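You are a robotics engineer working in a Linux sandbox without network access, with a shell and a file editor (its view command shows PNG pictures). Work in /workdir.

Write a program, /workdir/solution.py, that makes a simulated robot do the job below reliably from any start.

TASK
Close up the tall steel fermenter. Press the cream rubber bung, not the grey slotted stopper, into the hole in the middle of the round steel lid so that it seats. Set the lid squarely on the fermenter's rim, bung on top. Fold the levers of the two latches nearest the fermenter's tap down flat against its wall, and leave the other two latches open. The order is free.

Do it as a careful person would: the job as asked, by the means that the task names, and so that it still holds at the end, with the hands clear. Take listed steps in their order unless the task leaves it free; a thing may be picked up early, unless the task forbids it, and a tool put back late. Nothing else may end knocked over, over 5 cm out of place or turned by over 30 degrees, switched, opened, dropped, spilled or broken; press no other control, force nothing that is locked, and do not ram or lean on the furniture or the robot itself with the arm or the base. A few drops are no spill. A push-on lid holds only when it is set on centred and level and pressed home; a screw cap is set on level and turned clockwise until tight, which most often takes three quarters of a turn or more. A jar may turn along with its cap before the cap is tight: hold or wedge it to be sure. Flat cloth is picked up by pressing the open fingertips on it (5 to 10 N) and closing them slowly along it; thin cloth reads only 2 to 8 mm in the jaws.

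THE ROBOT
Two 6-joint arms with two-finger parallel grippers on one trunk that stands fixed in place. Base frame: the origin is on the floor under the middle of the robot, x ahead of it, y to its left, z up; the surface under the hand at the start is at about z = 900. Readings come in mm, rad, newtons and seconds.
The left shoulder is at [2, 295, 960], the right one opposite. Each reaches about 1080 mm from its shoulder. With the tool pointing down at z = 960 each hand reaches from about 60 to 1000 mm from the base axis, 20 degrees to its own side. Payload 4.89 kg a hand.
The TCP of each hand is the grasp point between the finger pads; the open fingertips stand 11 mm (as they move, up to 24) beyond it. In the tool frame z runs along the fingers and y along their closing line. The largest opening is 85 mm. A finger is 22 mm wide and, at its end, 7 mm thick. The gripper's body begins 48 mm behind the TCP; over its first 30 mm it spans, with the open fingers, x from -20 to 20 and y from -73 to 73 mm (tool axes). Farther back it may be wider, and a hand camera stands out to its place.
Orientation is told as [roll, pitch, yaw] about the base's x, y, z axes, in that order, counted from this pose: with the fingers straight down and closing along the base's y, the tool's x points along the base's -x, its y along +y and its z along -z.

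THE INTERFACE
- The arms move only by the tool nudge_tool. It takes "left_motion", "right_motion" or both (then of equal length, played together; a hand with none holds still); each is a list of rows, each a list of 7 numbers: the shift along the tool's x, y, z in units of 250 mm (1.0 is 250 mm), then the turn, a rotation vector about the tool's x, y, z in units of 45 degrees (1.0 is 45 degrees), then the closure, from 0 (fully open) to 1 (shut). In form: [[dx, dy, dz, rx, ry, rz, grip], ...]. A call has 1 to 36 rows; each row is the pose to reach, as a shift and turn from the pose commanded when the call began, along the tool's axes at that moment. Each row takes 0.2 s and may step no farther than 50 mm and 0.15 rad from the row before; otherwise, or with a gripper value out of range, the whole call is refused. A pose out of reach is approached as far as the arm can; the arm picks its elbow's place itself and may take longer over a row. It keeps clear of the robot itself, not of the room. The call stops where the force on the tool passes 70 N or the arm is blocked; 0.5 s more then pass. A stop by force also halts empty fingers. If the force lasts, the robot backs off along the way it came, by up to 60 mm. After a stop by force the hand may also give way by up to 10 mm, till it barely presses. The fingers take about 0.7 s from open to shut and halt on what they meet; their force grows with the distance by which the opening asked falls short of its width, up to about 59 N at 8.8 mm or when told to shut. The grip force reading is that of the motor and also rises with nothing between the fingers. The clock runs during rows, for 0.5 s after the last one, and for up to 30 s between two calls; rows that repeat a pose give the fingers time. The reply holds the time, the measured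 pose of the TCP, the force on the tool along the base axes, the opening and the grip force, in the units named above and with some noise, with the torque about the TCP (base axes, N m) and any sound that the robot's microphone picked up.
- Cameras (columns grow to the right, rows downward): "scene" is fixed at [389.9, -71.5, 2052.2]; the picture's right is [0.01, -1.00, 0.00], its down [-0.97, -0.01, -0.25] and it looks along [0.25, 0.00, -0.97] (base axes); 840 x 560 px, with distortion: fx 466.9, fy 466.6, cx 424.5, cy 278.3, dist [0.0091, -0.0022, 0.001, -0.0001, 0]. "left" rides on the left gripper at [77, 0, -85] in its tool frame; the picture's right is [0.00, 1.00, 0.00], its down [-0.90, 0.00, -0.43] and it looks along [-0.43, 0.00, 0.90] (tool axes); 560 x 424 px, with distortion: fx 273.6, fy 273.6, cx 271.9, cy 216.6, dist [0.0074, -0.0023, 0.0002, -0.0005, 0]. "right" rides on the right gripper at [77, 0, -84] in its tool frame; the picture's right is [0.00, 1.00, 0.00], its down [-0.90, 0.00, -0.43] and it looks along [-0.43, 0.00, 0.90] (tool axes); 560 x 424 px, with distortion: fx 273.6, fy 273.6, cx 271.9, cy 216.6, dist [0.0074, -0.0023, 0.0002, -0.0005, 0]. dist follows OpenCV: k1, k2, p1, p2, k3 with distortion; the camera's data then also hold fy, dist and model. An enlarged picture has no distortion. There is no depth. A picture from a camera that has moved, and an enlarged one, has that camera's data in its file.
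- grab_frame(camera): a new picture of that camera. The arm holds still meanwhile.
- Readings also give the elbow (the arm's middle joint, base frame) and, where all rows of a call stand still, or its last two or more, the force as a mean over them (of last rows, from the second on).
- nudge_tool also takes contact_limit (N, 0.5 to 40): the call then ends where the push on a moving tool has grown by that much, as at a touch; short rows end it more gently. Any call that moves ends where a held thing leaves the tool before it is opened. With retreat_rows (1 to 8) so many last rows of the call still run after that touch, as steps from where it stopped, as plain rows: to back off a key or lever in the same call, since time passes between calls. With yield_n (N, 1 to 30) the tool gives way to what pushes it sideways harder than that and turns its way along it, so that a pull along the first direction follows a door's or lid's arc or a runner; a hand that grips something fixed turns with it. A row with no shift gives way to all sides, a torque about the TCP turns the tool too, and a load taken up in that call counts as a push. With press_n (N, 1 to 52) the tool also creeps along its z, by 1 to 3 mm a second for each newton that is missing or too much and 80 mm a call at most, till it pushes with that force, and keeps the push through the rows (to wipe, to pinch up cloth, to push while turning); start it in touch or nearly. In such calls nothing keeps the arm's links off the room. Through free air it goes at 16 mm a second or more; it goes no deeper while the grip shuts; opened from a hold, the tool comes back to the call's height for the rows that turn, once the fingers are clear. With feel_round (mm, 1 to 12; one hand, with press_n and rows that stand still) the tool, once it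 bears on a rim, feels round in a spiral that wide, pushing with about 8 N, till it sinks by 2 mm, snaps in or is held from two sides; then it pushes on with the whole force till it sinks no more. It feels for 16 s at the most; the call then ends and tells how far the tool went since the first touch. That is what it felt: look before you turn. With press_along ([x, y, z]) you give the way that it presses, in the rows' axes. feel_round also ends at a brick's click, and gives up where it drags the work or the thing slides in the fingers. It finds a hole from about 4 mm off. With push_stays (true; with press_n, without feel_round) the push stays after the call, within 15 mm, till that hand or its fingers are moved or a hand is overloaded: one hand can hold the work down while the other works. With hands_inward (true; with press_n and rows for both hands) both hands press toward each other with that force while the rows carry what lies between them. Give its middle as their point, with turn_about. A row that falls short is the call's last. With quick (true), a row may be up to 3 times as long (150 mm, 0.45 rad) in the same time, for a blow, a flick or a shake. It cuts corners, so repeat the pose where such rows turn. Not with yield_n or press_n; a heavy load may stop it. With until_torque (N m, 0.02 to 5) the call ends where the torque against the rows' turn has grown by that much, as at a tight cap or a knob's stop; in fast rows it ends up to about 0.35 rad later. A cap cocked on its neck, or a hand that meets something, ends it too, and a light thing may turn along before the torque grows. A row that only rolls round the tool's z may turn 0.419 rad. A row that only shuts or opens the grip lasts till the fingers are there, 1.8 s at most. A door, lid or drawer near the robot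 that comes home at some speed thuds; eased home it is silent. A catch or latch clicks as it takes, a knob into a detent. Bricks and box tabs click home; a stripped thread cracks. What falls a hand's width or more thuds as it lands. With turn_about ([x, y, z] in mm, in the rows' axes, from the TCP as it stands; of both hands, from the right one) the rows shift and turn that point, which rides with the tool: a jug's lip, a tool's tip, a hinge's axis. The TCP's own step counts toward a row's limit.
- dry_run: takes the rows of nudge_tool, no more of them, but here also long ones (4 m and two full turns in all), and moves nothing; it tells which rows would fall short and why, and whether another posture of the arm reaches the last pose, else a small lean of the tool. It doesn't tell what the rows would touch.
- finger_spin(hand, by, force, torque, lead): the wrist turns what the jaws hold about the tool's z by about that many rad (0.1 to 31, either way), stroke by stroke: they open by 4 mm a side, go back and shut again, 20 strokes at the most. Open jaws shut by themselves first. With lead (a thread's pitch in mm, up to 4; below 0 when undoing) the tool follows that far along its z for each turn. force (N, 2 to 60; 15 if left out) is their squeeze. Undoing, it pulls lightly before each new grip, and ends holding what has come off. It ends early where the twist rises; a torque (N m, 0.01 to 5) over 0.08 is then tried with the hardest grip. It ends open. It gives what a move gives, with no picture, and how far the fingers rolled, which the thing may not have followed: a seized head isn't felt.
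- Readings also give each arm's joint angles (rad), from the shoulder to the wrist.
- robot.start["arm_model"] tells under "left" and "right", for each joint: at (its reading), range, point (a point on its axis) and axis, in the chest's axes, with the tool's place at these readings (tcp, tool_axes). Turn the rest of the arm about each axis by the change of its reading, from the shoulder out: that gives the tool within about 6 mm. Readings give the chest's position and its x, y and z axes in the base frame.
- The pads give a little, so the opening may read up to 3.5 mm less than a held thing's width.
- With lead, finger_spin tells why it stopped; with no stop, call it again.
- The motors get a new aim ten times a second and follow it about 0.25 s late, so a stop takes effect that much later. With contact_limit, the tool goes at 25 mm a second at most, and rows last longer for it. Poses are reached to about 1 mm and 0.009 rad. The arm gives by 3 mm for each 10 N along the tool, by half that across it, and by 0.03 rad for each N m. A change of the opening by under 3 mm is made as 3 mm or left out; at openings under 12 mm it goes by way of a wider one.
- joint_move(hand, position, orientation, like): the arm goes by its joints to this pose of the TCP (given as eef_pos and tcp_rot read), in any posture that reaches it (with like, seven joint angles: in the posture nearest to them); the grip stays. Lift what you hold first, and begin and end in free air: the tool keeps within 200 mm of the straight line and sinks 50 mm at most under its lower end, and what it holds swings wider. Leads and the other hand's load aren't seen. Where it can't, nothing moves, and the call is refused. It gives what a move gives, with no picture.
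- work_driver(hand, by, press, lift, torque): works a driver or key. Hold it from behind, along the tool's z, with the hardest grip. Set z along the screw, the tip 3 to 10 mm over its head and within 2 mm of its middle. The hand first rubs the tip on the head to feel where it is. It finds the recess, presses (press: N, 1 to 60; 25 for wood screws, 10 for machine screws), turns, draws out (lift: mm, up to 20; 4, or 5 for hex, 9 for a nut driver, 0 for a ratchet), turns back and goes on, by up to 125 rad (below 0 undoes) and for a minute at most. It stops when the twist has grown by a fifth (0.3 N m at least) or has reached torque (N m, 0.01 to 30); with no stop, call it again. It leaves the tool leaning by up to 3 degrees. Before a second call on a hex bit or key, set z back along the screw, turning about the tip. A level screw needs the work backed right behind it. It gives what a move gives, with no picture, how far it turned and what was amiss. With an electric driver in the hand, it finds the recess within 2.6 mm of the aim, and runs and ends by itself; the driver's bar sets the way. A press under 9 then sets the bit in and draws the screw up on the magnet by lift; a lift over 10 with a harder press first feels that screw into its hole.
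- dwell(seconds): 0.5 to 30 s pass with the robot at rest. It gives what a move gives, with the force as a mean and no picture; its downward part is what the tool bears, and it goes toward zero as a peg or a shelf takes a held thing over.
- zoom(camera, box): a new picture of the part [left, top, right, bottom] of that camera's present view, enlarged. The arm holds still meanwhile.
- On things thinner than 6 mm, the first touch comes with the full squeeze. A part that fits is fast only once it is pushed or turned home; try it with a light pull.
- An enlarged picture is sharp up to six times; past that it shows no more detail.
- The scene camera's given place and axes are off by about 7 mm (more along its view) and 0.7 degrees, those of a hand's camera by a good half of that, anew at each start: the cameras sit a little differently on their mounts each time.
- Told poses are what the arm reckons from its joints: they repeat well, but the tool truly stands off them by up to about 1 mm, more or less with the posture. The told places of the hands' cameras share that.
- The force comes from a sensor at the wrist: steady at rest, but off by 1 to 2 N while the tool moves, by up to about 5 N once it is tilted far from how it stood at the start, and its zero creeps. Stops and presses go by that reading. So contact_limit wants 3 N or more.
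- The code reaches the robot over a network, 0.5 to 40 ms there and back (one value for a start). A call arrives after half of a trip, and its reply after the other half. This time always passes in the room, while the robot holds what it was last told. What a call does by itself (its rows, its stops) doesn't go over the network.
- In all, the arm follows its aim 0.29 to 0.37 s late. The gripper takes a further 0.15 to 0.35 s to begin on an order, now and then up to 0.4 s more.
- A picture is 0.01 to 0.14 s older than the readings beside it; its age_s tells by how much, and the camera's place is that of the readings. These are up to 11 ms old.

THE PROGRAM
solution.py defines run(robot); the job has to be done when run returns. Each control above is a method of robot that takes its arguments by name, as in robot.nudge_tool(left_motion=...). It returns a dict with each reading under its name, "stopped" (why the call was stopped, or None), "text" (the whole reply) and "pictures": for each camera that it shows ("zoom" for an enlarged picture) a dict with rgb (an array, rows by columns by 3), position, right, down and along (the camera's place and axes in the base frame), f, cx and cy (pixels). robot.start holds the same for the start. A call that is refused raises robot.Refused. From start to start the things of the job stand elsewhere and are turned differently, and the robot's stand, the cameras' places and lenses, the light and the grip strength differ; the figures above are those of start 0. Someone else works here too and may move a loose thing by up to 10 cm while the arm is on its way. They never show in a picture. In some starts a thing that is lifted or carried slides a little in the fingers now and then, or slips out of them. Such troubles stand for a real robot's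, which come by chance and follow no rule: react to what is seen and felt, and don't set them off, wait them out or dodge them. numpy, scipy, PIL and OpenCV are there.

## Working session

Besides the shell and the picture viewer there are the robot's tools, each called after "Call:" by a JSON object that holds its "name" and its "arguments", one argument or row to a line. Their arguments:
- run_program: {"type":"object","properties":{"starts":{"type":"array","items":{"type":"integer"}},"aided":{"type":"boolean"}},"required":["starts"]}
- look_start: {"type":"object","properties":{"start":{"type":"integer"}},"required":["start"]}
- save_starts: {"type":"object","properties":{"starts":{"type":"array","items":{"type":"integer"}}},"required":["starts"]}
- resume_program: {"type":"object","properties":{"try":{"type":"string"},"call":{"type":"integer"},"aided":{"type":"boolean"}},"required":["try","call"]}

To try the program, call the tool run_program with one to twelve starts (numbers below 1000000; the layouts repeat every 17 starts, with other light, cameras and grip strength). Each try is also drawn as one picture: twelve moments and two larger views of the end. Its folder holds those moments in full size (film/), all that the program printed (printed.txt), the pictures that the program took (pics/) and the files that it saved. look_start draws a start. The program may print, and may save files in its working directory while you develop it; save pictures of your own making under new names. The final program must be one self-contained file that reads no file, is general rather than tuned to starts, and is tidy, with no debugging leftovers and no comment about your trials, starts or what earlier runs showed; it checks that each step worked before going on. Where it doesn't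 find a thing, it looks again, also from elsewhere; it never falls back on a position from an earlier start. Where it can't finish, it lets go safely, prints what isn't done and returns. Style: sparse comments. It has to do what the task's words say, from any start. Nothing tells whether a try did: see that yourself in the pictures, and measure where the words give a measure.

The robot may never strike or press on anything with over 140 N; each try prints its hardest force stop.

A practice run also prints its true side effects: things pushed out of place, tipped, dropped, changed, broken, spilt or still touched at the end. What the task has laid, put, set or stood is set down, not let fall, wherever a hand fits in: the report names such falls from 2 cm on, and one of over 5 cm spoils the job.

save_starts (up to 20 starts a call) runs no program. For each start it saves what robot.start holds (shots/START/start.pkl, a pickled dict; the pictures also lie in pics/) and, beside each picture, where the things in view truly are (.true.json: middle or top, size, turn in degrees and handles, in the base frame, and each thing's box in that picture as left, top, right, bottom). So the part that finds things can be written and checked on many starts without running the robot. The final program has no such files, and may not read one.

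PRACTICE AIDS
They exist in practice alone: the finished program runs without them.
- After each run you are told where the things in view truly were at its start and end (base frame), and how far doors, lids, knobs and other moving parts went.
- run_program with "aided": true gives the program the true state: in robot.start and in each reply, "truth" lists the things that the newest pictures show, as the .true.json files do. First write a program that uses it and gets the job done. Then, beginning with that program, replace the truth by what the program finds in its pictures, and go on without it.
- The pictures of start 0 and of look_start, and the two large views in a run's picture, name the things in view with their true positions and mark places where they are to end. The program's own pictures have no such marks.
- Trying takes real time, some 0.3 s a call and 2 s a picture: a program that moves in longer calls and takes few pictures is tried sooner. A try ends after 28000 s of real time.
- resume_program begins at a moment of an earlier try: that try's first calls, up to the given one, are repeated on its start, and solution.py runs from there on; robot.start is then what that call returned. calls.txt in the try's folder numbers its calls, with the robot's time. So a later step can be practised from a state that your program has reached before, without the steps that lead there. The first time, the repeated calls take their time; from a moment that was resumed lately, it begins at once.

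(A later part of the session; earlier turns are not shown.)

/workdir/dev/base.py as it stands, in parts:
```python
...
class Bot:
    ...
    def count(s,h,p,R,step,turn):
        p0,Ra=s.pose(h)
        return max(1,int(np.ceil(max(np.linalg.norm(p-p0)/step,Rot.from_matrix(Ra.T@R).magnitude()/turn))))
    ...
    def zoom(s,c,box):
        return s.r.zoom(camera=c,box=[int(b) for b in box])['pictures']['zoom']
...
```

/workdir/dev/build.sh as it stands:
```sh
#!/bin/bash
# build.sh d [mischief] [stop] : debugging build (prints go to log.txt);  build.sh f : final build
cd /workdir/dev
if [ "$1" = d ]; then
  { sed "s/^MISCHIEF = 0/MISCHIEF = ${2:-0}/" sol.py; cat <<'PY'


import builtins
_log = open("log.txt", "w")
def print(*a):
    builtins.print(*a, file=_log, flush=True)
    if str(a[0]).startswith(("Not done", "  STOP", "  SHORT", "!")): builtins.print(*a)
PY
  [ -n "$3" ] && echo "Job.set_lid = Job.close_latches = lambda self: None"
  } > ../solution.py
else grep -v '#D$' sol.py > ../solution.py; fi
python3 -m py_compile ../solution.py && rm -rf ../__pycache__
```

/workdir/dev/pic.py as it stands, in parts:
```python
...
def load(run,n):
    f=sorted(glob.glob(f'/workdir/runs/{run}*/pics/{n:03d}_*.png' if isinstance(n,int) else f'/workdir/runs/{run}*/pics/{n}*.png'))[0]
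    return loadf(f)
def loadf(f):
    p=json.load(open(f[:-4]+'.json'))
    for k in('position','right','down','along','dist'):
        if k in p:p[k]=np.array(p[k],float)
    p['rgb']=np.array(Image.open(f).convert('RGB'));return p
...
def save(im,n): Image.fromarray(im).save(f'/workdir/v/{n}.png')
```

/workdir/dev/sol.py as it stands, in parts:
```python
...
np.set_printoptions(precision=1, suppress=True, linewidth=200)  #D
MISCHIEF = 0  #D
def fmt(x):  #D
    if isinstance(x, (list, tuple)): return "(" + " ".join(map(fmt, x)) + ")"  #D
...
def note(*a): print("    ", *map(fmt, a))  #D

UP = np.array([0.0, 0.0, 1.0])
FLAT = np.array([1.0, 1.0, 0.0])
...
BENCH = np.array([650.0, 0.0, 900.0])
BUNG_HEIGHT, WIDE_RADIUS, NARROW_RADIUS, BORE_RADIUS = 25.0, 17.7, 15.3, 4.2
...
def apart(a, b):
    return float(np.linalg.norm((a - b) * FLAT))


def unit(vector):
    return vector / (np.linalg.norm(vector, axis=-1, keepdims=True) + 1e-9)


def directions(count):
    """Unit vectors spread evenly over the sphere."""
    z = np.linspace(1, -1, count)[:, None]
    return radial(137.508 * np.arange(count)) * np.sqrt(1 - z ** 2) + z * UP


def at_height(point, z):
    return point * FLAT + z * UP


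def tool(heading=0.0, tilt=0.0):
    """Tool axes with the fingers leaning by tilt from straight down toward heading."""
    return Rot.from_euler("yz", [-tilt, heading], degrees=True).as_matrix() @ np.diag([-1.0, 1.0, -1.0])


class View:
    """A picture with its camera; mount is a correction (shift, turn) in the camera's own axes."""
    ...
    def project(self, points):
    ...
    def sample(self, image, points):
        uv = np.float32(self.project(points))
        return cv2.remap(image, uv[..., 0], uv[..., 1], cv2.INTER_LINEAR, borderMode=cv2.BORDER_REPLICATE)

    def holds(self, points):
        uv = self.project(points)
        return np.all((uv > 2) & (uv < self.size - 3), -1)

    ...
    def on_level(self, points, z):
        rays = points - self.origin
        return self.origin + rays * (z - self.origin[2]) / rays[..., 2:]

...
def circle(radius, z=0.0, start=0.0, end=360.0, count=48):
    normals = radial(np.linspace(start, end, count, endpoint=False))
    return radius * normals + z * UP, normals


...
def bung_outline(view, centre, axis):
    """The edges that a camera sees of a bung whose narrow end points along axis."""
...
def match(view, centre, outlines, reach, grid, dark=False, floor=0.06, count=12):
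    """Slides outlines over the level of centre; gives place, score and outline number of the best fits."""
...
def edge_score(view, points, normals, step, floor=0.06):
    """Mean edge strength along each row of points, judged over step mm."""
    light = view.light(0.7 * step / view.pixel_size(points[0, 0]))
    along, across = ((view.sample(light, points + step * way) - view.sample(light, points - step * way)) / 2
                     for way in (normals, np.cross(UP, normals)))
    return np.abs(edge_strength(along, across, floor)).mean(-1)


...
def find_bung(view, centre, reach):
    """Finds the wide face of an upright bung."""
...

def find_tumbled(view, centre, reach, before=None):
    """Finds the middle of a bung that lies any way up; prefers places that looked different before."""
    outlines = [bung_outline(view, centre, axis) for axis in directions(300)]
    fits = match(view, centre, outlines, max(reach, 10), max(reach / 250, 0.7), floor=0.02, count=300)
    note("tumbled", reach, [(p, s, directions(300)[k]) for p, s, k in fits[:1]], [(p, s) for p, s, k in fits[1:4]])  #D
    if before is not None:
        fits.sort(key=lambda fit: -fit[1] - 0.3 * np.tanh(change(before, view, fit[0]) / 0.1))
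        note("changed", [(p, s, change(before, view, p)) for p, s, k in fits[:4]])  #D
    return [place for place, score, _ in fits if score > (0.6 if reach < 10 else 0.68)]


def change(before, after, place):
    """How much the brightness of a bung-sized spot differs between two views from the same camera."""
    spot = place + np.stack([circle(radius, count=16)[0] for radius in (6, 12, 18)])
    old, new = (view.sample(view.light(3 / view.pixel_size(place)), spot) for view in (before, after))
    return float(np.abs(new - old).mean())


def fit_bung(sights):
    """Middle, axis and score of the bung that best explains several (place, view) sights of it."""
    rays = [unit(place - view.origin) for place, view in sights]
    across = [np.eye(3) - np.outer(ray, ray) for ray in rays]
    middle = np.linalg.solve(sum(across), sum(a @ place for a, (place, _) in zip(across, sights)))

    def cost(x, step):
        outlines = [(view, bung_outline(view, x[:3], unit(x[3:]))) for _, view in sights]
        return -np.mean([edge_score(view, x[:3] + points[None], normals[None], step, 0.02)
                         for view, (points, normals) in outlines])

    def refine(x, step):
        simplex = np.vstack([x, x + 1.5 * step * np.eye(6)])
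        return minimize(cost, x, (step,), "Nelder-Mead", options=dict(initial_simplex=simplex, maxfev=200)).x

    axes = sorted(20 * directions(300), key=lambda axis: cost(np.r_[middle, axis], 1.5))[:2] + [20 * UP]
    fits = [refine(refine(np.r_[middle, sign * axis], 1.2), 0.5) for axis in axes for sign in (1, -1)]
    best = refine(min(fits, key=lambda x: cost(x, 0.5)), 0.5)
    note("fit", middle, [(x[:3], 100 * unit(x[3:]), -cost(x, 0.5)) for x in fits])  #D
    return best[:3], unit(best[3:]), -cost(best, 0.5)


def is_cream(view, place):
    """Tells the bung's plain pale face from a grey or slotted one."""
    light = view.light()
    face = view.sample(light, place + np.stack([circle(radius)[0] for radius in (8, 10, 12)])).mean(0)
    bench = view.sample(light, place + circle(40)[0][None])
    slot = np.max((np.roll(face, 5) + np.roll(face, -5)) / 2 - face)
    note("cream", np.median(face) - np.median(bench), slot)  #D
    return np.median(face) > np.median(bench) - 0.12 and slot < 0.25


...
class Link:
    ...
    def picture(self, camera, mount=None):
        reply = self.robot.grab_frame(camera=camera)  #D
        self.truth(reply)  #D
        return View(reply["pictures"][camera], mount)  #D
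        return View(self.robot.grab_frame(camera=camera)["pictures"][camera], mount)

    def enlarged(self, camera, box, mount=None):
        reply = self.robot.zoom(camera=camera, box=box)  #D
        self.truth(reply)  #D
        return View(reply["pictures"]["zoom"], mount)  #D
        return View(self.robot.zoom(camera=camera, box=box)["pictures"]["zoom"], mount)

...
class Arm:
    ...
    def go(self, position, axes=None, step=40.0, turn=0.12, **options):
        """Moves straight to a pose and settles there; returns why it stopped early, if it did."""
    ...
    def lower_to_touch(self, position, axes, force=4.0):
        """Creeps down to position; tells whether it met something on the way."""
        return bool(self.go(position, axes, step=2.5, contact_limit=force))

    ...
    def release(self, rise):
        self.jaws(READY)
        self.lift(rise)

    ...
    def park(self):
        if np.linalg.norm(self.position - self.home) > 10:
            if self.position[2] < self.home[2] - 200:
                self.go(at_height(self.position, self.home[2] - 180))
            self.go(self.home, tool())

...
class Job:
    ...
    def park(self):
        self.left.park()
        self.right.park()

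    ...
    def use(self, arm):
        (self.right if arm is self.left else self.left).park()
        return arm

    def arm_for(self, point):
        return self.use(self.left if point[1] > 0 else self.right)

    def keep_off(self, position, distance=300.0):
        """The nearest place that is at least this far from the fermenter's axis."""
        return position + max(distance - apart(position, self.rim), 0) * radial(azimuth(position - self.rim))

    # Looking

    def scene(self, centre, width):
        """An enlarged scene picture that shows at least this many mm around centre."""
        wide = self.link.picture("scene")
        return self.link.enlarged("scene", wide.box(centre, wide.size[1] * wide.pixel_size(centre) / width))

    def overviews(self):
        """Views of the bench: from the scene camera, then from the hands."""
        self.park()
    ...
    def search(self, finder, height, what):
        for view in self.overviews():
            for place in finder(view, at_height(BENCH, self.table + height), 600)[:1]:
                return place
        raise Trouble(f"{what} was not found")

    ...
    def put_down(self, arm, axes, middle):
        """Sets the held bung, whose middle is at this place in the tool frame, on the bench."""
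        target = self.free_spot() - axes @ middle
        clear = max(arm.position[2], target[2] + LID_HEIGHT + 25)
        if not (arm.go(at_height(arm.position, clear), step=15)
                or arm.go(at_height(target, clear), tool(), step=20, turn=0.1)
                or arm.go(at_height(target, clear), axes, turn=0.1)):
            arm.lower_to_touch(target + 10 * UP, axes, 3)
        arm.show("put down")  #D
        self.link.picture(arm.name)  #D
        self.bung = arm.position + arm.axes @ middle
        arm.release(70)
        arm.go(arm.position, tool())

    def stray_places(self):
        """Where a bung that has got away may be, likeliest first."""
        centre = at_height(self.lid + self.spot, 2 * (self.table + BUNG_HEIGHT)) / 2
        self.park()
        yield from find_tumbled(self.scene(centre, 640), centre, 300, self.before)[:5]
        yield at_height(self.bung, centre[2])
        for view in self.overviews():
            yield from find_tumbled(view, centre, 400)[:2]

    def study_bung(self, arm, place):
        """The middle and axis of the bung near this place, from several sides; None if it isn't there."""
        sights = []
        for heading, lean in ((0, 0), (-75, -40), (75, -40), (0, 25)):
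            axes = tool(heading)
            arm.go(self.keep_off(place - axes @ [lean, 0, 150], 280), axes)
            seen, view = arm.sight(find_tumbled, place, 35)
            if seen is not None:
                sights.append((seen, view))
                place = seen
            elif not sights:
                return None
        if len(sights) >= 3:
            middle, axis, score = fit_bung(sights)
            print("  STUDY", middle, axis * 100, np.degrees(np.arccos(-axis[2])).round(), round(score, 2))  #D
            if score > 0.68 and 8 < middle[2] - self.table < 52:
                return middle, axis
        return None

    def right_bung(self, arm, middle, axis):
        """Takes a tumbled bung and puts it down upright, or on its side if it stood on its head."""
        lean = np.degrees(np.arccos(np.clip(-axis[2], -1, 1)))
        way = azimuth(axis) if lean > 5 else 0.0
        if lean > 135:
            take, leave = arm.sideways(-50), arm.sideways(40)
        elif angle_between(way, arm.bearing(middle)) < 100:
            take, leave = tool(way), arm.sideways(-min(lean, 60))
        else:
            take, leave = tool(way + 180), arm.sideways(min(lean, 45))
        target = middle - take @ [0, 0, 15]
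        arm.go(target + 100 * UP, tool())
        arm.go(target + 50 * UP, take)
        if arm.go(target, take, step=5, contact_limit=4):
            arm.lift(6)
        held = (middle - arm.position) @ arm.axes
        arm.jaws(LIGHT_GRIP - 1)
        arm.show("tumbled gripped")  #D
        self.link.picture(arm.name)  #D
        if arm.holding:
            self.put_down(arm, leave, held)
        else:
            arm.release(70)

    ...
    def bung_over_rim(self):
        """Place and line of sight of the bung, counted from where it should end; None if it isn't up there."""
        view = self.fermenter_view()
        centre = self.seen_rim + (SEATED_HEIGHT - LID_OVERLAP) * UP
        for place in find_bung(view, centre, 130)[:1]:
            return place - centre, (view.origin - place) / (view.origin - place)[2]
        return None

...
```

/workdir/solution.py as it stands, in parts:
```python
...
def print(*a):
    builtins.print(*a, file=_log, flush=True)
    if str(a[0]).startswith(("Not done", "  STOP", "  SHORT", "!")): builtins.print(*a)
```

```bash
cd /workdir/runs; for s in 110 111 112 113 114; do echo == $s; grep -E 'STUDY|put down|tumbled gr|heard|STOP|SHORT|bad|mishap|ALOFT|LEVER|FITT|Not done' 019_start$s/log.txt | cut -c1-130 | head -30; grep -A1 mishap 019_start$s/log.txt | tail -1; done
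```

```text
== 110
  STUDY [409.3 -62.9 927. ] [ 34.  -89.6 -28.7] 73.0 0.82
  tumbled gripped t=95.0 left [409.6 -63.  942.6] [  0.    0.  -69.3] F [1.3 0.8 2.4] T [ 3. -4.  3.] w 33.5 g 17.3
  put down t=109.0 left [505.2 128.1 924.4] [-0.1 60.  89.9] F [3.7 0.1 1. ] T [  6.  35. -37.] w 33.5 g 16.3
  STUDY [506.5 119.6 912.1] [  2.6   4.5 -99.9] 3.0 0.94
   187.4 heard: snap
  FITTINGS levers 0.61 55.25 tap 199.5 0.45 0.08
   241.1 heard: thud
! mishap 241.1 False
  ALOFT None
  FITTINGS levers 0.62 55.25 tap 199.25 0.43 0.07
  ALOFT (array([0.1, 0. , 0. ]), array([-0.4,  0.1,  1. ]))
   315.9 heard: click
  LEVER 0 True 0.88 0.02
   346.5 heard: click
  LEVER 1 True 0.64 0.1
      TRUE 246.6 fermenter lid [516.0, -156.0, 915.0] 0 [900.0, 931.0]
== 111
  STUDY [537.3  -9.7 922.7] [-8.9 -7.2 99.3] 173.0 0.94
  tumbled gripped t=97.4 left [538.6   2.4 933.8] [-0.8 49.9 89.8] F [0.2 2.3 5.8] T [ -1. -23.  26.] w 33.3 g 17.1
  STOP 107.2 stopped in row 15 (left hand): the held thing left the tool; the commanded pose is now the measured one
  put down t=107.2 left [501.6 194.2 968.8] [ -5.2 -33.8 -72.7] F [-1.5  1.1  1.5] T [ -5. -15.   9.] w 30.0 g 0.1
  STUDY [453.  -93.4 920.1] [-25.3   1.   96.8] 165.0 0.64
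  STUDY [ 307.6 -108.6  887.9] [96.3 10.6 25. ] 104.0 0.65
  STUDY [512.1 240.  916.4] [ -6.2 -98.9 -13.4] 82.0 0.83
  tumbled gripped t=209.8 left [512.3 239.8 931.7] [ -0.1   0.1 -93.9] F [-0.1  0.3  0.4] T [-3.  1.  1.] w 33.3 g 12.8
  put down t=225.1 left [501.1 197.2 925.1] [ 0.3 60.  90.5] F [-2.   2.3  1.8] T [  1. -14.  22.] w 33.3 g 13.8
  STUDY [500.7 189.8 911.5] [  4.3   1.3 -99.9] 3.0 0.92
   302.0 heard: snap
  FITTINGS levers 0.54 56.0 tap 201.25 0.38 0.12
   360.6 heard: thud
! mishap 360.6 False
  ALOFT (array([-109.9, -131.7,    0. ]), array([-0.4,  0. ,  1. ]))
  ALOFT (array([-109.8, -131.7,    0. ]), array([-0.4,  0. ,  1. ]))
  ALOFT (array([-109.9, -131.7,    0. ]), array([-0.4,  0. ,  1. ]))
  ALOFT (array([-109.9, -131.7,    0. ]), array([-0.4,  0. ,  1. ]))
  ALOFT (array([-109.8, -131.7,    0. ]), array([-0.4,  0. ,  1. ]))
  ALOFT (array([-109.8, -131.7,    0. ]), array([-0.4,  0. ,  1. ]))
Not done: setting the lid on, folding the latches (the lid would not sit on the rim).
      TRUE 366.6 fermenter lid [514.0, -79.0, 915.0] 0 [900.0, 931.0]
== 112
  STUDY [379.  130.  912.5] [ -1.2  -0.7 100. ] 179.0 0.81
  tumbled gripped t=95.7 left [379.4 142.  923.7] [ 0.2 50.3 90.2] F [1.1 1.3 3.5] T [-19. -13.   7.] w 33.6 g 15.4
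  STOP 101.5 stopped in row 19 (left hand): the held thing left the tool; the commanded pose is now the measured one
  put down t=101.5 left [505.9 236.8 967.9] [-0.1  0.3  0.4] F [0.2 0.2 0.7] T [-5.  2.  0.] w 30.0 g 0.0
  STUDY [490.3 224.4 912.7] [ -2.   -0.2 100. ] 179.0 0.84
  tumbled gripped t=152.6 left [490.9 236.2 923.3] [-0.1 50.3 89.9] F [0.3 0.7 7. ] T [-21.  -1.  10.] w 33.6 g 18.8
  STOP 158.7 stopped in row 20 (left hand): the held thing left the tool; the commanded pose is now the measured one
  put down t=158.7 left [506.5 236.5 967. ] [0.2 0.1 0.2] F [-0.1  0.2  0.6] T [-5. -1.  0.] w 29.6 g 0.1
  STUDY [521.1 235.1 912.6] [ -2.    1.5 100. ] 179.0 0.85
  tumbled gripped t=208.3 left [520.9 246.9 923.5] [-0.1 50.2 90.1] F [-2.5  2.3  4.5] T [-12.  -4.  11.] w 33.6 g 16.5
  put down t=223.3 left [506.3 236.9 928.9] [ -0.3 -39.8 -89.7] F [-1.   0.9  2. ] T [-7. -9.  9.] w 33.6 g 16.4
  STUDY [465.7 -52.1 920.1] [-23.6   1.7  97.2] 166.0 0.66
  STUDY [758.8   0.1 927.1] [ 84.7 -50.1  18. ] 100.0 0.36
  STUDY [752.1  -4.1 948.4] [-15.5 -97.1 -18.2] 79.0 0.4
  STUDY [739.5  14.3 932.5] [75.9 65.1  0.6] 90.0 0.36
  STUDY [736.4  43.2 935.8] [  0.4   6.3 -99.8] 4.0 0.34
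  STUDY [524.2 235.1 907.2] [-81.4 -49.4  30.5] 108.0 0.45
  STUDY [465.6 -52.  920.4] [-23.    4.   97.2] 166.0 0.65
  STUDY [730.4  11.  939.9] [70.5 70.9  0.4] 90.0 0.41
  STUDY [775.6  13.4 930.7] [ 45.  -77.5  44.4] 116.0 0.38
  SHORT left [ 875.7 -278.4 1075.2] [ 701.9 -136.9 1074. ]
  SHORT left [ 812.7 -237.3 1075.2] [ 705.3 -140.5 1071.8]
  SHORT left [ 826.2 -306.4 1075.2] [ 707.1 -144.9 1069.7]
  SHORT left [ 858.4 -259.9 1075.2] [ 710.5 -146.4 1068.4]
  STUDY [ 681.7 -175.5 1107.1] [ 23.8  96.3 -13. ] 83.0 0.6
  SHORT left [ 876.7 -243.4 1075.2] [ 697.9  -51.8 1187.8]
  STUDY [761.   -7.1 922.1] [ 49.5 -86.9   1.3] 91.0 0.45
  STUDY [763.6   2.4 943.4] [ 40.6  23.2 -88.4] 28.0 0.38
  STUDY [777.2  90.6 924.3] [-60.7  20.2 -76.9] 40.0 0.4
  STUDY [806.4  -7.4 911.3] [-40.   91.5   4.7] 93.0 0.36
== 113
  STUDY [523.9  85.4 912. ] [ -2.7  -0.9 100. ] 178.0 0.89
  tumbled gripped t=97.9 left [524.3  97.5 923.6] [-0.1 50.3 90.3] F [0.7 1.1 4.8] T [-29.  14. -14.] w 33.2 g 17.8
  put down t=113.1 left [488.6 150.7 929.9] [ -0.1 -40.2 -89.8] F [ 0.8  0.5 -0.5] T [-17.   9.  -8.] w 33.2 g 17.6
  STUDY [478.7 141.5 916.2] [ 6.1 99.4 -9.5] 85.0 0.81
  tumbled gripped t=167.5 left [479.2 141.  931.3] [ -0.1   0.  -93.5] F [-0.8 -0.7  1. ] T [  9. -11.   1.] w 33.2 g 19.3
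  put down t=182.5 left [489.1 150.9 930.1] [ -0.1 -45.1 -89.9] F [1.  1.2 0. ] T [-27.   5.  -8.] w 33.2 g 20.0
  STUDY [488.4 152.1 911.6] [  4.    1.  -99.9] 2.0 0.92
   262.9 heard: snap
  FITTINGS levers 0.58 55.25 tap 199.25 0.35 0.17
   320.9 heard: thud
! mishap 320.9 False
  ALOFT None
  FITTINGS levers 0.59 55.0 tap 199.25 0.32 0.15
  ALOFT (array([1.6, 0.6, 0. ]), array([-0.6, -0.1,  1. ]))
   401.1 heard: click
  LEVER 0 True 0.76 0.27
   432.1 heard: click
  LEVER 1 True 0.87 0.13
      TRUE 326.9 fermenter lid [495.0, -101.0, 915.0] 0 [900.0, 931.0]
== 114
  STUDY [539.1   6.8 925. ] [-34.5 -93.5  -8.5] 85.0 0.91
  tumbled gripped t=99.8 left [539.2   6.3 940.6] [  -0.2    0.  -110.2] F [ 0.5 -0.1  0.1] T [2. 6. 1.] w 33.1 g 15.3
  put down t=115.5 left [559.8 202.9 924. ] [ 0.3 60.1 90.3] F [-0.9 -0.4  3.9] T [38. -7. 18.] w 33.1 g 14.9
  STUDY [559.6 194.1 911.5] [  4.    2.  -99.9] 3.0 0.93
   197.1 heard: snap
  FITTINGS levers 0.59 55.5 tap 199.5 0.35 0.09
   252.9 heard: thud
! mishap 252.9 False
  ALOFT None
  FITTINGS levers 0.58 55.5 tap 199.5 0.33 0.09
  ALOFT (array([-0.9, -1.3,  0. ]), array([-0.8, -0.1,  1. ]))
   332.1 heard: click
  LEVER 0 True 0.79 0.11
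   363.7 heard: click
  LEVER 1 True 0.51 0.17
      TRUE 259.2 fermenter lid [573.0, -77.0, 915.0] 0 [900.0, 931.0]
```

```bash
cd /workdir/runs; sed -n '/put down t=223/,$p' 019_start112/log.txt | grep -E 'TRUE.*bung|changed|tumbled|STUDY' | cut -c1-200 | sed -n '1,4p' ; grep -n -B14 'STUDY \[524.2' 019_start112/log.txt | cut -c1-190; grep 'TRUE.*bung' 019_start112/log.txt | tail -3; grep -A3 'STOP 107' 019_start111/log.txt | cut -c1-200;  grep changed 019_start111/log.txt | cut -c1-200; grep -B1 -m1 ALOFT 019_start111/log.txt; awk '$2>224 && $2<240' 019_start112/calls.txt | head
```

```text
      TRUE 223.3 drilled bung [506.0, 227.0, 918.0] 90 [899.0, 937.0]
     tumbled 300 (([471.3 -52.7 925.2] 0.864 [-0.2 -0.   1. ])) (([749.8   4.9 925.2] 0.833) ([748.7  10.8 925.2] 0.824) ([753.4  71.9 925.2] 0.823))
     changed (([471.3 -52.7 925.2] 0.864 0.0657) ([749.8   4.9 925.2] 0.833 0.064) ([748.7  10.8 925.2] 0.824 0.0624) ([753.4  71.9 925.2] 0.823 0.0557))
      TRUE 243.9 drilled bung [505.0, 229.0, 917.0] 84 [895.0, 938.0]
137-     tumbled 4 (([729.4  14.8 925.2] 0.797 [-0.8  0.7  0. ])) (([739.9  25.9 925.2] 0.729) ([736.2   8.9 925.2] 0.72) ([724.5  28.1 925.2] 0.692))
138-     tumbled 35 (([740.   48.5 925.2] 0.702 [-0.3  1.  -0. ])) (([748.9  -6.2 925.2] 0.679) ([744.8  -4.3 925.2] 0.674) ([756.9  -3.4 925.2] 0.673))
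139-     tumbled 4 (([735.4  47.2 925.2] 0.604 [ 0.2 -1.  -0.1])) (([735.1  39.9 925.2] 0.587) ([739.5  48.4 925.2] 0.585) ([750.8  51.5 925.2] 0.479))
140-     fit [740.1  37.1 922.6] (([737.6  36.9 922.3] [75.4  4.8 65.5] 0.33) ([736.   37.4 923.6] [-77.1  16.2 -61.5] 0.332) ([739.   36.  923.8] [ 55.5  54.7 -62.6] 0.296) ([738.5  38.8 92
141-  STUDY [736.4  43.2 935.8] [  0.4   6.3 -99.8] 4.0 0.34
142-     tumbled 35 (([501.6 227.  925.2] 0.754 [-0.1  1.  -0.1])) (([498.2 227.  925.2] 0.751) ([524.3 238.6 925.2] 0.67) ([500.7 232.4 925.2] 0.657))
143-     tumbled 4 (([499.7 227.  925.2] 0.689 [-0.1  1.  -0.1])) (([503.7 220.  925.2] 0.612) ([506.9 235.5 925.2] 0.579))
144-     tumbled 35 (([527.1 248.1 925.2] 0.71 [ 0.4 -0.7  0.6])) (([502.3 231.5 925.2] 0.707) ([516.4 247.7 925.2] 0.656) ([499.1 224.5 925.2] 0.623))
145-     tumbled 4 (([524.3 250.9 925.2] 0.687 [ 0.4 -0.9  0.3])) (([518.8 244.4 925.2] 0.63) ([522.2 237.2 925.2] 0.464) ([530.9 239.3 925.2] 0.458))
146-     tumbled 35 (([528.3 229.3 925.2] 0.721 [1.  0.2 0.1])) (([505.3 224.9 925.2] 0.683) ([504.1 219.5 925.2] 0.672) ([498.4 235.1 925.2] 0.515))
147-     tumbled 4 (([531.6 228.6 925.2] 0.699 [ 0.5 -0.8 -0.2])) ()
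148-     tumbled 35 (([505.3 227.2 925.2] 0.743 [-0.1  1.  -0.1])) (([528.7 236.2 925.2] 0.725) ([541.4 214.  925.2] 0.554) ([510.6 262.5 925.2] 0.545))
149-     tumbled 4 (([505.3 227.8 925.2] 0.668 [-0.1  1.  -0.1])) (([511.9 235.6 925.2] 0.6))
150-     fit [522.1 233.5 892.8] (([518.6 234.7 896.8] [ 55.7  52.6 -64.3] 0.403) ([522.3 235.1 896.6] [-60.8 -48.1  63.2] 0.411) ([524.2 235.1 907.3] [-81.4 -49.5  30.4] 0.449) ([522.5 236.
151:  STUDY [524.2 235.1 907.2] [-81.4 -49.4  30.5] 108.0 0.45
      TRUE 208.3 drilled bung [521.0, 237.0, 913.0] 180 [900.0, 925.0]
      TRUE 223.3 drilled bung [506.0, 227.0, 918.0] 90 [899.0, 937.0]
      TRUE 243.9 drilled bung [505.0, 229.0, 917.0] 84 [895.0, 938.0]
  STOP 107.2 stopped in row 15 (left hand): the held thing left the tool; the commanded pose is now the measured one
  put down t=107.2 left [501.6 194.2 968.8] [ -5.2 -33.8 -72.7] F [-1.5  1.1  1.5] T [ -5. -15.   9.] w 30.0 g 0.1
      TRUE 107.2 fermenter lid [451.0, -93.0, 915.0] 0 [900.0, 931.0]
      TRUE 107.2 drilled bung [509.0, 240.0, 916.0] 84 [892.0, 941.0]
     changed (([541.   -2.7 925.5] 0.933 0.18) ([461.5 -84.  925.5] 0.831 0.0301) ([569.6  -2.2 925.5] 0.653 0.125) ([763.3 -39.9 925.5] 0.825 0.0194))
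     changed (([456.7 -86.9 925.5] 0.814 0.203) ([327.6 -91.7 925.5] 0.778 0.174) ([511.9 239.6 925.5] 0.774 0.146) ([ 461.5 -162.6  925.5] 0.762 0.101))
     changed (([503.5 192.5 925.5] 0.955 0.116) ([456.8 -86.8 925.5] 0.82 0.203) ([327.5 -91.  925.5] 0.773 0.175) ([ 459.1 -163.6  925.5] 0.756 0.101))
     bung 130 ((0.427 [ 761.3 -131.7 1245.6] 1)) (0.388)
  ALOFT (array([-109.9, -131.7,    0. ]), array([-0.4,  0. ,  1. ]))
126 225.2 s nudge_tool
127 226.7 s nudge_tool
128 230.8 s nudge_tool
129 232.1 s nudge_tool
130 233.3 s nudge_tool
131 235.0 s nudge_tool
132 237.9 s nudge_tool
133 237.9 s grab_frame
134 237.9 s zoom
```

```bash
cd /workdir/dev; cat > t13.py <<'E'
from sol import *
from pic import loadf,save
import glob,json
d='/workdir/runs/019_start112';m=None
L=[l for l in open(d+'/log.txt') if 'MOUNT' in l][0];print(L)
P=np.array([505,229,916.5]);tiles=[];names=[]
for f in sorted(glob.glob(d+'/pics/*.png')):
    n=int(f.split('/')[-1][:3])
    if n<133 or n>215 or 'zoom' not in f: continue
    p=loadf(f);v=View(p)
    if v.holds(P) and (p['position'][2]>1800 or np.linalg.norm(p['position']-P)<400):
        tiles.append(cv2.resize(cv2.getRectSubPix(p['rgb'],(360,360) if p['position'][2]<1800 else (120,120),tuple(map(float,v.project(P)))),(300,300)));names.append(n)
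print(names)
save(np.hstack(tiles[:5]),'lost')
E
python3 t13.py
```

```text
  MOUNT left 6 [-1.9 -1.1  0.4] [-0.2  0.   0.5] mark [463.6 -51.9 929.4] res 1.02

[133, 137, 159]
```

View /workdir/v/lost.png

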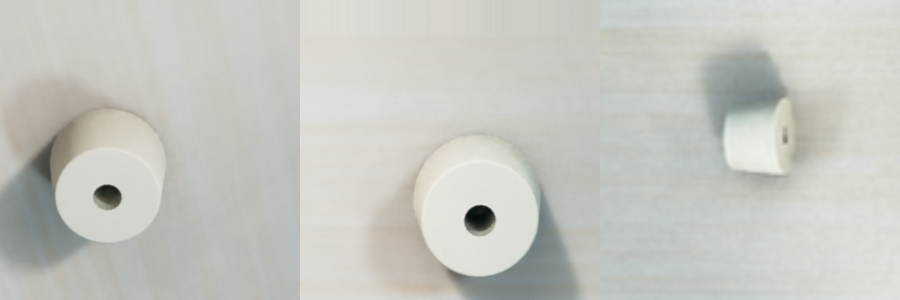

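```bash
cd /workdir/dev; python3 - <<'E'
s=open('sol.py').read()
def rep(a,b):
    global s
    assert s.count(a)==1,(s.count(a),a)
    s=s.replace(a,b)
def between(a,b,new):
    global s
    i=s.index(a);j=s.index(b,i) if b else len(s)
    s=s[:i]+new+s[j:]
between("def find_tumbled(","def change(",'''def match_tumbled(view, centre, reach):
    """Places on the level of centre where a pale bung may lie, any way up, each with its score and axis."""
    axes = directions(300)
    outlines = [bung_outline(view, centre, axis) for axis in axes]
    fits = match(view, centre, outlines, reach, max(reach / 250, 0.7), floor=0.02, count=400)
    light, face = view.light(), circle(9, count=12)[0][None]
    dim = np.median(light) - 0.3
    return [(place, score, axes[number]) for place, score, number in fits
            if score > 0.55 and np.median(view.sample(light, place + face)) > dim]


''')
between("def fit_bung(","def is_cream(",'''def fit_bung(views, centre):
    """Middle, axis and score of the bung near centre that best explains all the views."""
    def cost(x, step):
        outlines = [bung_outline(view, x[:3], unit(x[3:])) for view in views]
        return -np.mean([edge_score(view, x[:3] + points[None], normals[None], step, FLOOR)
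                         for view, (points, normals) in zip(views, outlines)])

    def refine(x, step):
        simplex = np.vstack([x, x + 1.5 * step * np.eye(6)])
        return minimize(cost, x, (step,), "Nelder-Mead", options=dict(initial_simplex=simplex, maxfev=200)).x

    guesses = [min((np.r_[view.on_level(place, centre[2] + rise), 20 * axis] for rise in range(-14, 22, 2)),
                   key=lambda x: cost(x, 1.5))
               for view in views for place, _, axis in match_tumbled(view, centre, 30)[:3]]
    if not guesses:
        return centre, -UP, 0.0
    guesses.sort(key=lambda x: cost(x, 1.5))
    guesses = guesses[:2] + [np.r_[guesses[0][:3], 20 * UP]]
    fits = [refine(refine(np.r_[x[:3], sign * x[3:]], 1.2), 0.5) for x in guesses for sign in (1, -1)]
    best = refine(min(fits, key=lambda x: cost(x, 0.5)), 0.5)
    note("fit", [(x[:3], 100 * unit(x[3:]), -cost(x, 0.5)) for x in fits])  #D
    return best[:3], unit(best[3:]), -cost(best, 0.5)


''')
rep("MISCHIEF = 0  #D","MISCHIEF = 0  #D\nFLOOR = 0.02  #D")
open('sol.py','w').write(s)
E
cat > t14.py <<'E'
from sol import *
import sol,sys,re
from pic import loadf,save
import glob,json,time
sol.note=lambda *a:None
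cases=[]
for s in (16,17,18,19,20,21):
    d=f'/workdir/runs/014_start{s}'
    c=json.load(open(d+'/case.json'))
    cases.append((s,[View(loadf(f),np.array(c['mount'])) for f in sorted(glob.glob(d+'/pics/*zoom.png'))[-4:]],np.array(c['truth'][0])))
def grab(run,P,lo,hi):
    d='/workdir/runs/'+run
    L=[l for l in open(d+'/log.txt') if 'MOUNT' in l][0];a=[np.array(x.split(),float) for x in re.findall(r'\[([^\]]*)\]',L)];m=np.r_[a[0],np.radians(a[1])]
    V=[]
    for f in sorted(glob.glob(d+'/pics/*zoom.png')):
        if lo<int(f.split('/')[-1][:3])<hi:
            p=loadf(f);v=View(p,m)
            if p['position'][2]<1300 and v.holds(P):V.append(v)
    return V[:4]
P=np.array([505,229,916.5]);cases.append(('112lying',grab('019_start112',P,159,400),P))
P=np.array([465.7,-52,925]);cases.append(('112hole',grab('019_start112',P,159,400),P))
P=np.array([320,-95,925]);cases.append(('111edge',grab('019_start111',P,60,130),P))
P=np.array([512,240,916]);cases.append(('111lying',grab('019_start111',P,90,200),P))
for name,V,tr in cases[::int(sys.argv[1])]:
    for sol.FLOOR in (0.02,0.01):
        t=time.time();mid,ax,sc=fit_bung(V,at_height(tr,925)+[8,-9,0])
        print(name,len(V),sol.FLOOR,mid,tr,ax*100,round(sc,2),round(time.time()-t),flush=True)
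E
python3 t14.py 1
```

```text
16 4 0.02 [356.7  76.1 924.4] [357.  76. 925.] [-42.9  89.7 -10.9] 0.87 9
16 4 0.01 [356.9  76.2 924. ] [357.  76. 925.] [-43.   89.7 -10.3] 0.91 8
17 4 0.02 [499.7 129.2 912.5] [500. 130. 913.] [   1.9   -1.8 -100. ] 0.92 9
17 4 0.01 [499.7 129.3 912.5] [500. 130. 913.] [   1.    -1.9 -100. ] 0.96 8
18 4 0.02 [ 579.9 -101.2  916. ] [ 580. -102.  917.] [ 10.6 -98.9 -10. ] 0.77 9
18 4 0.01 [ 579.9 -101.2  916. ] [ 580. -102.  917.] [ 10.6 -98.9 -10.1] 0.84 9
19 4 0.02 [496.7 -63.3 930.5] [497. -63. 931.] [ 14.3 -32.9 -93.3] 0.92 9
19 4 0.01 [496.6 -63.3 930.7] [497. -63. 931.] [ 14.3 -32.9 -93.3] 0.95 8
20 4 0.02 [464.5 -34.5 923. ] [465. -34. 923.] [ -3.1 -15.3  98.8] 0.92 9
20 4 0.01 [464.4 -34.5 923.1] [465. -34. 923.] [ -3.3 -15.8  98.7] 0.96 8
21 4 0.02 [542.6  40.6 923.4] [543.  41. 925.] [-99.   -2.3 -14.2] 0.86 9
21 4 0.01 [542.6  40.6 923.1] [543.  41. 925.] [-99.   -2.2 -14.2] 0.9 8
112lying 4 0.02 [504.8 227.5 917.2] [505.  229.  916.5] [-1.2 99.9 -4.9] 0.78 9
112lying 4 0.01 [504.8 227.2 917.6] [505.  229.  916.5] [  0.4  99.4 -10.5] 0.86 9
112hole 4 0.02 [474.4 -85.3 915.2] [465.7 -52.  925. ] [86.3 38.9 32.2] 0.52 10
112hole 4 0.01 [474.4 -85.3 915.5] [465.7 -52.  925. ] [86.5 38.6 32.1] 0.64 8
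111edge 3 0.02 [ 304.  -117.1  909.4] [320 -95 925] [95.9 13.4 25. ] 0.63 7
111edge 3 0.01 [ 303.7 -116.7  910.2] [320 -95 925] [95.9 13.1 25.2] 0.7 6
111lying 4 0.02 [512.2 239.6 916.4] [512 240 916] [ -5.2 -99.6  -7.3] 0.83 9
111lying 4 0.01 [512.1 239.6 916.5] [512 240 916] [ -5.5 -99.6  -7.1] 0.88 8
```

```bash
cd /workdir/dev; grep -h 'bung 130 ' ../runs/01[89]*/log.txt | grep ' 12[0-9][0-9]\.' | cut -c1-70 | sort | uniq | sed -n '1,30p' | awk '{printf "%s ", $3}'; python3 - <<'E'
s=open('sol.py').read()
def rep(a,b):
    global s
    assert s.count(a)==1,(s.count(a),a)
    s=s.replace(a,b)
def between(a,b,new):
    global s
    i=s.index(a);j=s.index(b,i) if b else len(s)
    s=s[:i]+new+s[j:]
rep("\nFLOOR = 0.02  #D","");rep("step, FLOOR)","step, 0.02)")
between("    def stray_places(","    def right_bung(",'''    def stray_places(self):
        """Where a bung that has got away may be, likeliest first."""
        last = at_height(self.bung, self.table + BUNG_HEIGHT)
        if self.bung[2] < self.table + 50:
            yield last
        self.park()
        view = self.scene(last, 600)
        fits = [fit for fit in match_tumbled(view, last, 280) if self.in_front(fit[0])]
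        fits.sort(key=lambda fit: -fit[1] - 0.3 * np.tanh(change(self.before, view, fit[0]) / 0.1))
        note("changed", [(p, s, change(self.before, view, p)) for p, s, k in fits[:4]])  #D
        yield from [fit[0] for fit in fits[:5]] + [last]
        for view in self.overviews():
            yield from [fit[0] for fit in match_tumbled(view, last, 350) if self.in_front(fit[0])][:2]

    def study_bung(self, arm, place):
        """The middle and axis of the bung near this place, seen from four sides; None if it isn't there."""
        self.use(arm)
        for _ in range(2):
            views = []
            for heading, aside in ((0, 0), (-75, -40), (75, -40), (0, 25)):
                axes = tool(heading)
                arm.go(self.keep_off(place - axes @ [aside, 0, 150], 280), axes)
                box = self.link.picture(arm.name, arm.mount).box(place, 3)
                views.append(self.link.enlarged(arm.name, box, arm.mount))
            middle, axis, score = fit_bung(views, place)
            print("  STUDY", place, middle, axis * 100, np.degrees(np.arccos(-axis[2])).round(), round(score, 2))  #D
            if score < 0.68 or not 9 < middle[2] - self.table < 50:
                return None
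            if apart(middle, place) < 28:
                return middle, axis
            place = at_height(middle, place[2])
        return None

''')
rep('''    # Looking
''','''    def in_front(self, place):
        """Whether a place lies between the robot and the fermenter, with room for a hand."""
        return (self.rim - place) @ unit(self.rim * FLAT) > 235 and place[0] > 220 and abs(place[1]) < 550

    # Looking
''')
rep('''            for place in finder(view, at_height(BENCH, self.table + height), 600)[:1]:
                return place
''','''            for place in finder(view, at_height(BENCH, self.table + height), 600):
                if finder is find_rim or self.in_front(place):
                    return place
''')
rep('''        for place in find_bung(view, centre, 130)[:1]:
            return place - centre, (view.origin - place) / (view.origin - place)[2]
''','''        for place in find_bung(view, centre, 115):
            if apart(place, centre) < 115:
                return place - centre, (view.origin - place) / (view.origin - place)[2]
''')
rep('''        self.bung = arm.position + arm.axes @ middle
        arm.release(70)''','''        self.bung = arm.position + arm.axes @ middle
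        arm.release(70)''')
rep("arm.lower_to_touch(target + 10 * UP, axes, 3)","arm.lower_to_touch(target + 9 * UP, axes, 3)")
open('sol.py','w').write(s)
E
./build.sh d 5
```

```text
((0.365 ((0.375 ((0.388 ((0.4 ((0.414 ((0.414 ((0.415 ((0.42 ((0.423 ((0.427 ((0.897 ((0.936 ((0.943 ((0.952 ((0.955 ((0.956 ((0.959 ((0.969 ((0.973 ((0.975 ((0.978 
```

Call:
{"name": "run_program", "arguments": {
  "starts": [111,112,115,116],
  "aided": true
}}

```text
start 111: the program ran to its end; ended at 354 s after 254 calls; force stops 0; side effects: none; picture: runs/020_start111/film.png
truly, at the start (base frame, mm): fermenter lid middle [456.0, -90.0, 915.0], turned 95.0 degrees; fermenter rim top [867.0, -13.0, 1217.0], turned -90.0 degrees; front right lid latch middle [779.0, -141.0, 1188.0], turned to 100.0 degrees (shut 0.0, open 100.0); front left lid latch middle [739.0, 75.0, 1188.0], turned to 100.0 degrees (shut 0.0, open 100.0); front left latch bail middle [731.0, 81.0, 1227.0], turned to -118.0 degrees (shut 0.0, open -118.0); front right latch bail middle [773.0, -149.0, 1227.0], turned to -118.0 degrees (shut 0.0, open -118.0)
truly, at the end (base frame, mm): fermenter lid middle [867.0, -14.0, 1227.0], turned 33.0 degrees; fermenter rim top [867.0, -13.0, 1217.0], turned -90.0 degrees; front right lid latch middle [788.0, -127.0, 1164.0], turned to 0.0 degrees (shut 0.0, open 100.0); front left lid latch middle [753.0, 65.0, 1164.0], turned to 0.1 degrees (shut 0.0, open 100.0)
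truly, parts that move: front right lid latch turns from 0 (shut) to 100 (open) degrees: 100 at the start, 0 to 100 on the way, 0 at the end; front left lid latch turns from 0 (shut) to 100 (open) degrees: 100 at the start, 0.1 to 100 on the way, 0.1 at the end; front left latch bail turns from 0 (shut) to -118 (open) degrees: -118 at the start, -118 to -0.1 on the way, -0.1 at the end; front right latch bail turns from 0 (shut) to -118 (open) degrees: -118 at the start, -118 to -0 on the way, -0 at the end; fermenter valve lever turns from 0 (shut) to 90 (open) degrees: 0 at the start, 0 to 0 on the way, 0 at the end; back left lid latch turns from 0 (shut) to 100 (open) degrees: 100 at the start, 99.7 to 100 on the way, 99.7 at the end; pump carton lid turns from 0 (shut) to 160 (open) degrees: -0 at the start, -0 to -0 on the way, -0 at the end; controller down key slides from 0 (shut) to 1 (open) mm: -0 at the start, -0 to -0 on the way, -0 at the end
! mishap 235.3 False

start 112: the program ran to its end; ended at 335 s after 236 calls; force stops 0; side effects: none; picture: runs/020_start112/film.png
truly, at the start (base frame, mm): fermenter lid middle [465.0, -50.0, 915.0], turned 93.0 degrees; fermenter rim top [867.0, 37.0, 1217.0], turned -90.0 degrees; front right lid latch middle [779.0, -91.0, 1188.0], turned to 100.0 degrees (shut 0.0, open 100.0); front left lid latch middle [739.0, 125.0, 1188.0], turned to 100.0 degrees (shut 0.0, open 100.0); front left latch bail middle [731.0, 131.0, 1227.0], turned to -118.0 degrees (shut 0.0, open -118.0); front right latch bail middle [773.0, -99.0, 1227.0], turned to -118.0 degrees (shut 0.0, open -118.0)
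truly, at the end (base frame, mm): fermenter lid middle [866.0, 37.0, 1227.0], turned 176.0 degrees; fermenter rim top [867.0, 37.0, 1217.0], turned -90.0 degrees; front right lid latch middle [788.0, -77.0, 1164.0], turned to 0.0 degrees (shut 0.0, open 100.0); front left lid latch middle [753.0, 115.0, 1164.0], turned to 0.1 degrees (shut 0.0, open 100.0)
truly, parts that move: front right lid latch turns from 0 (shut) to 100 (open) degrees: 100 at the start, 0 to 100 on the way, 0 at the end; front left lid latch turns from 0 (shut) to 100 (open) degrees: 100 at the start, 0.1 to 100 on the way, 0.1 at the end; front left latch bail turns from 0 (shut) to -118 (open) degrees: -118 at the start, -118 to -0.1 on the way, -0.1 at the end; front right latch bail turns from 0 (shut) to -118 (open) degrees: -118 at the start, -118 to -0 on the way, -0 at the end; fermenter valve lever turns from 0 (shut) to 90 (open) degrees: 0 at the start, 0 to 0 on the way, -0 at the end; back left lid latch turns from 0 (shut) to 100 (open) degrees: 100 at the start, 99.7 to 100 on the way, 99.7 at the end; back right lid latch turns from 0 (shut) to 100 (open) degrees: 100 at the start, 99.7 to 100 on the way, 99.7 at the end; back left latch bail turns from 0 (shut) to -118 (open) degrees: -118 at the start, -118 to -117.7 on the way, -117.7 at the end
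! mishap 216.5 False

start 115: the program ran to its end; ended at 413 s after 282 calls; force stops 0; side effects: none; picture: runs/020_start115/film.png
truly, at the start (base frame, mm): fermenter lid middle [453.0, -108.0, 915.0], turned -4.0 degrees; fermenter rim top [867.0, -13.0, 1217.0], turned -90.0 degrees; front right lid latch middle [779.0, -141.0, 1188.0], turned to 100.0 degrees (shut 0.0, open 100.0); front left lid latch middle [739.0, 75.0, 1188.0], turned to 100.0 degrees (shut 0.0, open 100.0); front left latch bail middle [731.0, 81.0, 1227.0], turned to -118.0 degrees (shut 0.0, open -118.0)
truly, at the end (base frame, mm): fermenter lid middle [867.0, -13.0, 1227.0], turned -64.0 degrees; fermenter rim top [867.0, -13.0, 1217.0], turned -90.0 degrees; front right lid latch middle [788.0, -127.0, 1164.0], turned to 0.0 degrees (shut 0.0, open 100.0); front left lid latch middle [753.0, 66.0, 1164.0], turned to 0.1 degrees (shut 0.0, open 100.0)
truly, parts that move: front right lid latch turns from 0 (shut) to 100 (open) degrees: 100 at the start, 0 to 100 on the way, 0 at the end; front left lid latch turns from 0 (shut) to 100 (open) degrees: 100 at the start, 0.1 to 100 on the way, 0.1 at the end; front left latch bail turns from 0 (shut) to -118 (open) degrees: -118 at the start, -118 to -0.1 on the way, -0.1 at the end; front right latch bail turns from 0 (shut) to -118 (open) degrees: -118 at the start, -118 to -0 on the way, -0 at the end; fermenter valve lever turns from 0 (shut) to 90 (open) degrees: 0 at the start, 0 to 0 on the way, 0 at the end; back left lid latch turns from 0 (shut) to 100 (open) degrees: 100 at the start, 99.7 to 100 on the way, 99.7 at the end; back left latch bail turns from 0 (shut) to -118 (open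) degrees: -118 at the start, -118 to -117.7 on the way, -117.7 at the end; back right lid latch turns from 0 (shut) to 100 (open) degrees: 100 at the start, 99.7 to 100 on the way, 99.7 at the end
! mishap 294.1 False

start 116: the program ran to its end; ended at 349 s after 253 calls; force stops 0; side effects: none; picture: runs/020_start116/film.png
truly, at the start (base frame, mm): fermenter lid middle [455.0, -31.0, 915.0], turned -3.0 degrees; fermenter rim top [867.0, -13.0, 1217.0], turned -90.0 degrees; front right lid latch middle [779.0, -141.0, 1188.0], turned to 100.0 degrees (shut 0.0, open 100.0); front left lid latch middle [739.0, 75.0, 1188.0], turned to 100.0 degrees (shut 0.0, open 100.0); front left latch bail middle [731.0, 81.0, 1227.0], turned to -118.0 degrees (shut 0.0, open -118.0); front right latch bail middle [773.0, -149.0, 1227.0], turned to -118.0 degrees (shut 0.0, open -118.0)
truly, at the end (base frame, mm): fermenter lid middle [867.0, -13.0, 1227.0], turned -75.0 degrees; fermenter rim top [867.0, -13.0, 1217.0], turned -90.0 degrees; front right lid latch middle [788.0, -127.0, 1164.0], turned to 0.0 degrees (shut 0.0, open 100.0); front left lid latch middle [753.0, 65.0, 1164.0], turned to 0.1 degrees (shut 0.0, open 100.0)
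truly, parts that move: front right lid latch turns from 0 (shut) to 100 (open) degrees: 100 at the start, 0 to 100 on the way, 0 at the end; front left lid latch turns from 0 (shut) to 100 (open) degrees: 100 at the start, 0.1 to 100 on the way, 0.1 at the end; front left latch bail turns from 0 (shut) to -118 (open) degrees: -118 at the start, -118 to -0.1 on the way, -0.1 at the end; front right latch bail turns from 0 (shut) to -118 (open) degrees: -118 at the start, -118 to -0 on the way, -0 at the end; fermenter valve lever turns from 0 (shut) to 90 (open) degrees: 0 at the start, 0 to 0 on the way, 0 at the end; back left lid latch turns from 0 (shut) to 100 (open) degrees: 100 at the start, 99.7 to 100 on the way, 99.7 at the end; back right latch bail turns from 0 (shut) to -118 (open) degrees: -118 at the start, -118 to -117.7 on the way, -117.7 at the end; back left latch bail turns from 0 (shut) to -118 (open) degrees: -118 at the start, -118 to -117.7 on the way, -117.7 at the end
! mishap 231.5 False
```

```bash
cd /workdir/runs; for s in 111 112 115 116; do echo == $s; grep -E 'STUDY|put down|STOP|SHORT|bad|mishap|ALOFT|LEVER|Not done' 020_start$s/log.txt | cut -c1-110 | head -30; done
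```

```text
== 111
  STUDY [413.4   2.9 925.5] [408.7  -3.4 926. ] [ 46.1 -88.7  -0.8] 90.0 0.86
  put down t=105.5 left [501.9 197.  925.2] [ 0.6 60.  90.3] F [-1.9  1.7  1.2] T [  4. -12.  20.] w 33.3 g 13
  STUDY [501.9 184.3 925.5] [501.3 191.2 911.9] [   1.8   -1.9 -100. ] 2.0 0.92
! mishap 235.3 False
  ALOFT None
  ALOFT (array([-0.8, -0.9,  0. ]), array([-0.6, -0.2,  1. ]))
  LEVER 0 True 0.53 0.26
  LEVER 1 True 0.8 0.06
== 112
  STUDY [556.9   9.8 925.1] [550.4   8.1 924.6] [-88.2 -44.3 -16. ] 81.0 0.85
  put down t=103.0 left [505.8 237.4 928.8] [  0.3 -45.1 -90.3] F [-1.   1.4  1.1] T [-11.  -7.   9.] w 33.6 g
  STUDY [506.3 227.  925.1] [505.5 237.4 913. ] [  3.6  -0.  -99.9] 2.0 0.9
! mishap 216.5 False
  ALOFT None
  ALOFT (array([-1.5,  0. ,  0. ]), array([-0.8, -0. ,  1. ]))
  LEVER 0 True 0.74 0.09
  LEVER 1 True 0.63 0.2
== 115
  STUDY [576.8  30.3 924.6] [571.4  40.6 912. ] [ -0.6  -0.4 100. ] 180.0 0.89
  put down t=107.1 left [506.3 180.5 930.2] [ -0.1 -40.  -90. ] F [0.2 0.9 1.5] T [-1.  0. -3.] w 33.7 g 11.6
  STUDY [506.5 171.5 924.6] [505.7 172.9 916.5] [ -1.4  99.5 -10.4] 84.0 0.83
  put down t=165.5 left [506.9 181.9 929.4] [ -0.1 -44.7 -90.1] F [0.5 0.3 1.4] T [10. -3. -2.] w 33.3 g 12.8
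  STUDY [506.5 172.  924.6] [506.3 183.2 911.8] [  4.3   1.6 -99.9] 3.0 0.92
! mishap 294.1 False
  ALOFT None
  ALOFT (array([-1.2, -0.1,  0. ]), array([-0.7,  0. ,  1. ]))
  LEVER 0 True 0.81 0.2
  LEVER 1 True 0.75 0.25
== 116
  STUDY [443.7  30.2 925.4] [450.   25.5 937.9] [  8.3 -37.4 -92.4] 23.0 0.9
  put down t=105.5 left [491.  188.5 927.5] [-0.1 22.7 89.7] F [0.8 0.6 0.5] T [-2. 11.  2.] w 33.6 g 12.1
  STUDY [491.2 182.1 925.4] [492.3 183.1 912.4] [  3.6   0.4 -99.9] 2.0 0.93
! mishap 231.5 False
  ALOFT None
  ALOFT (array([-0.1, -0.3,  0. ]), array([-0.8,  0. ,  1. ]))
  LEVER 0 True 0.65 0.14
  LEVER 1 True 0.66 0.28
```

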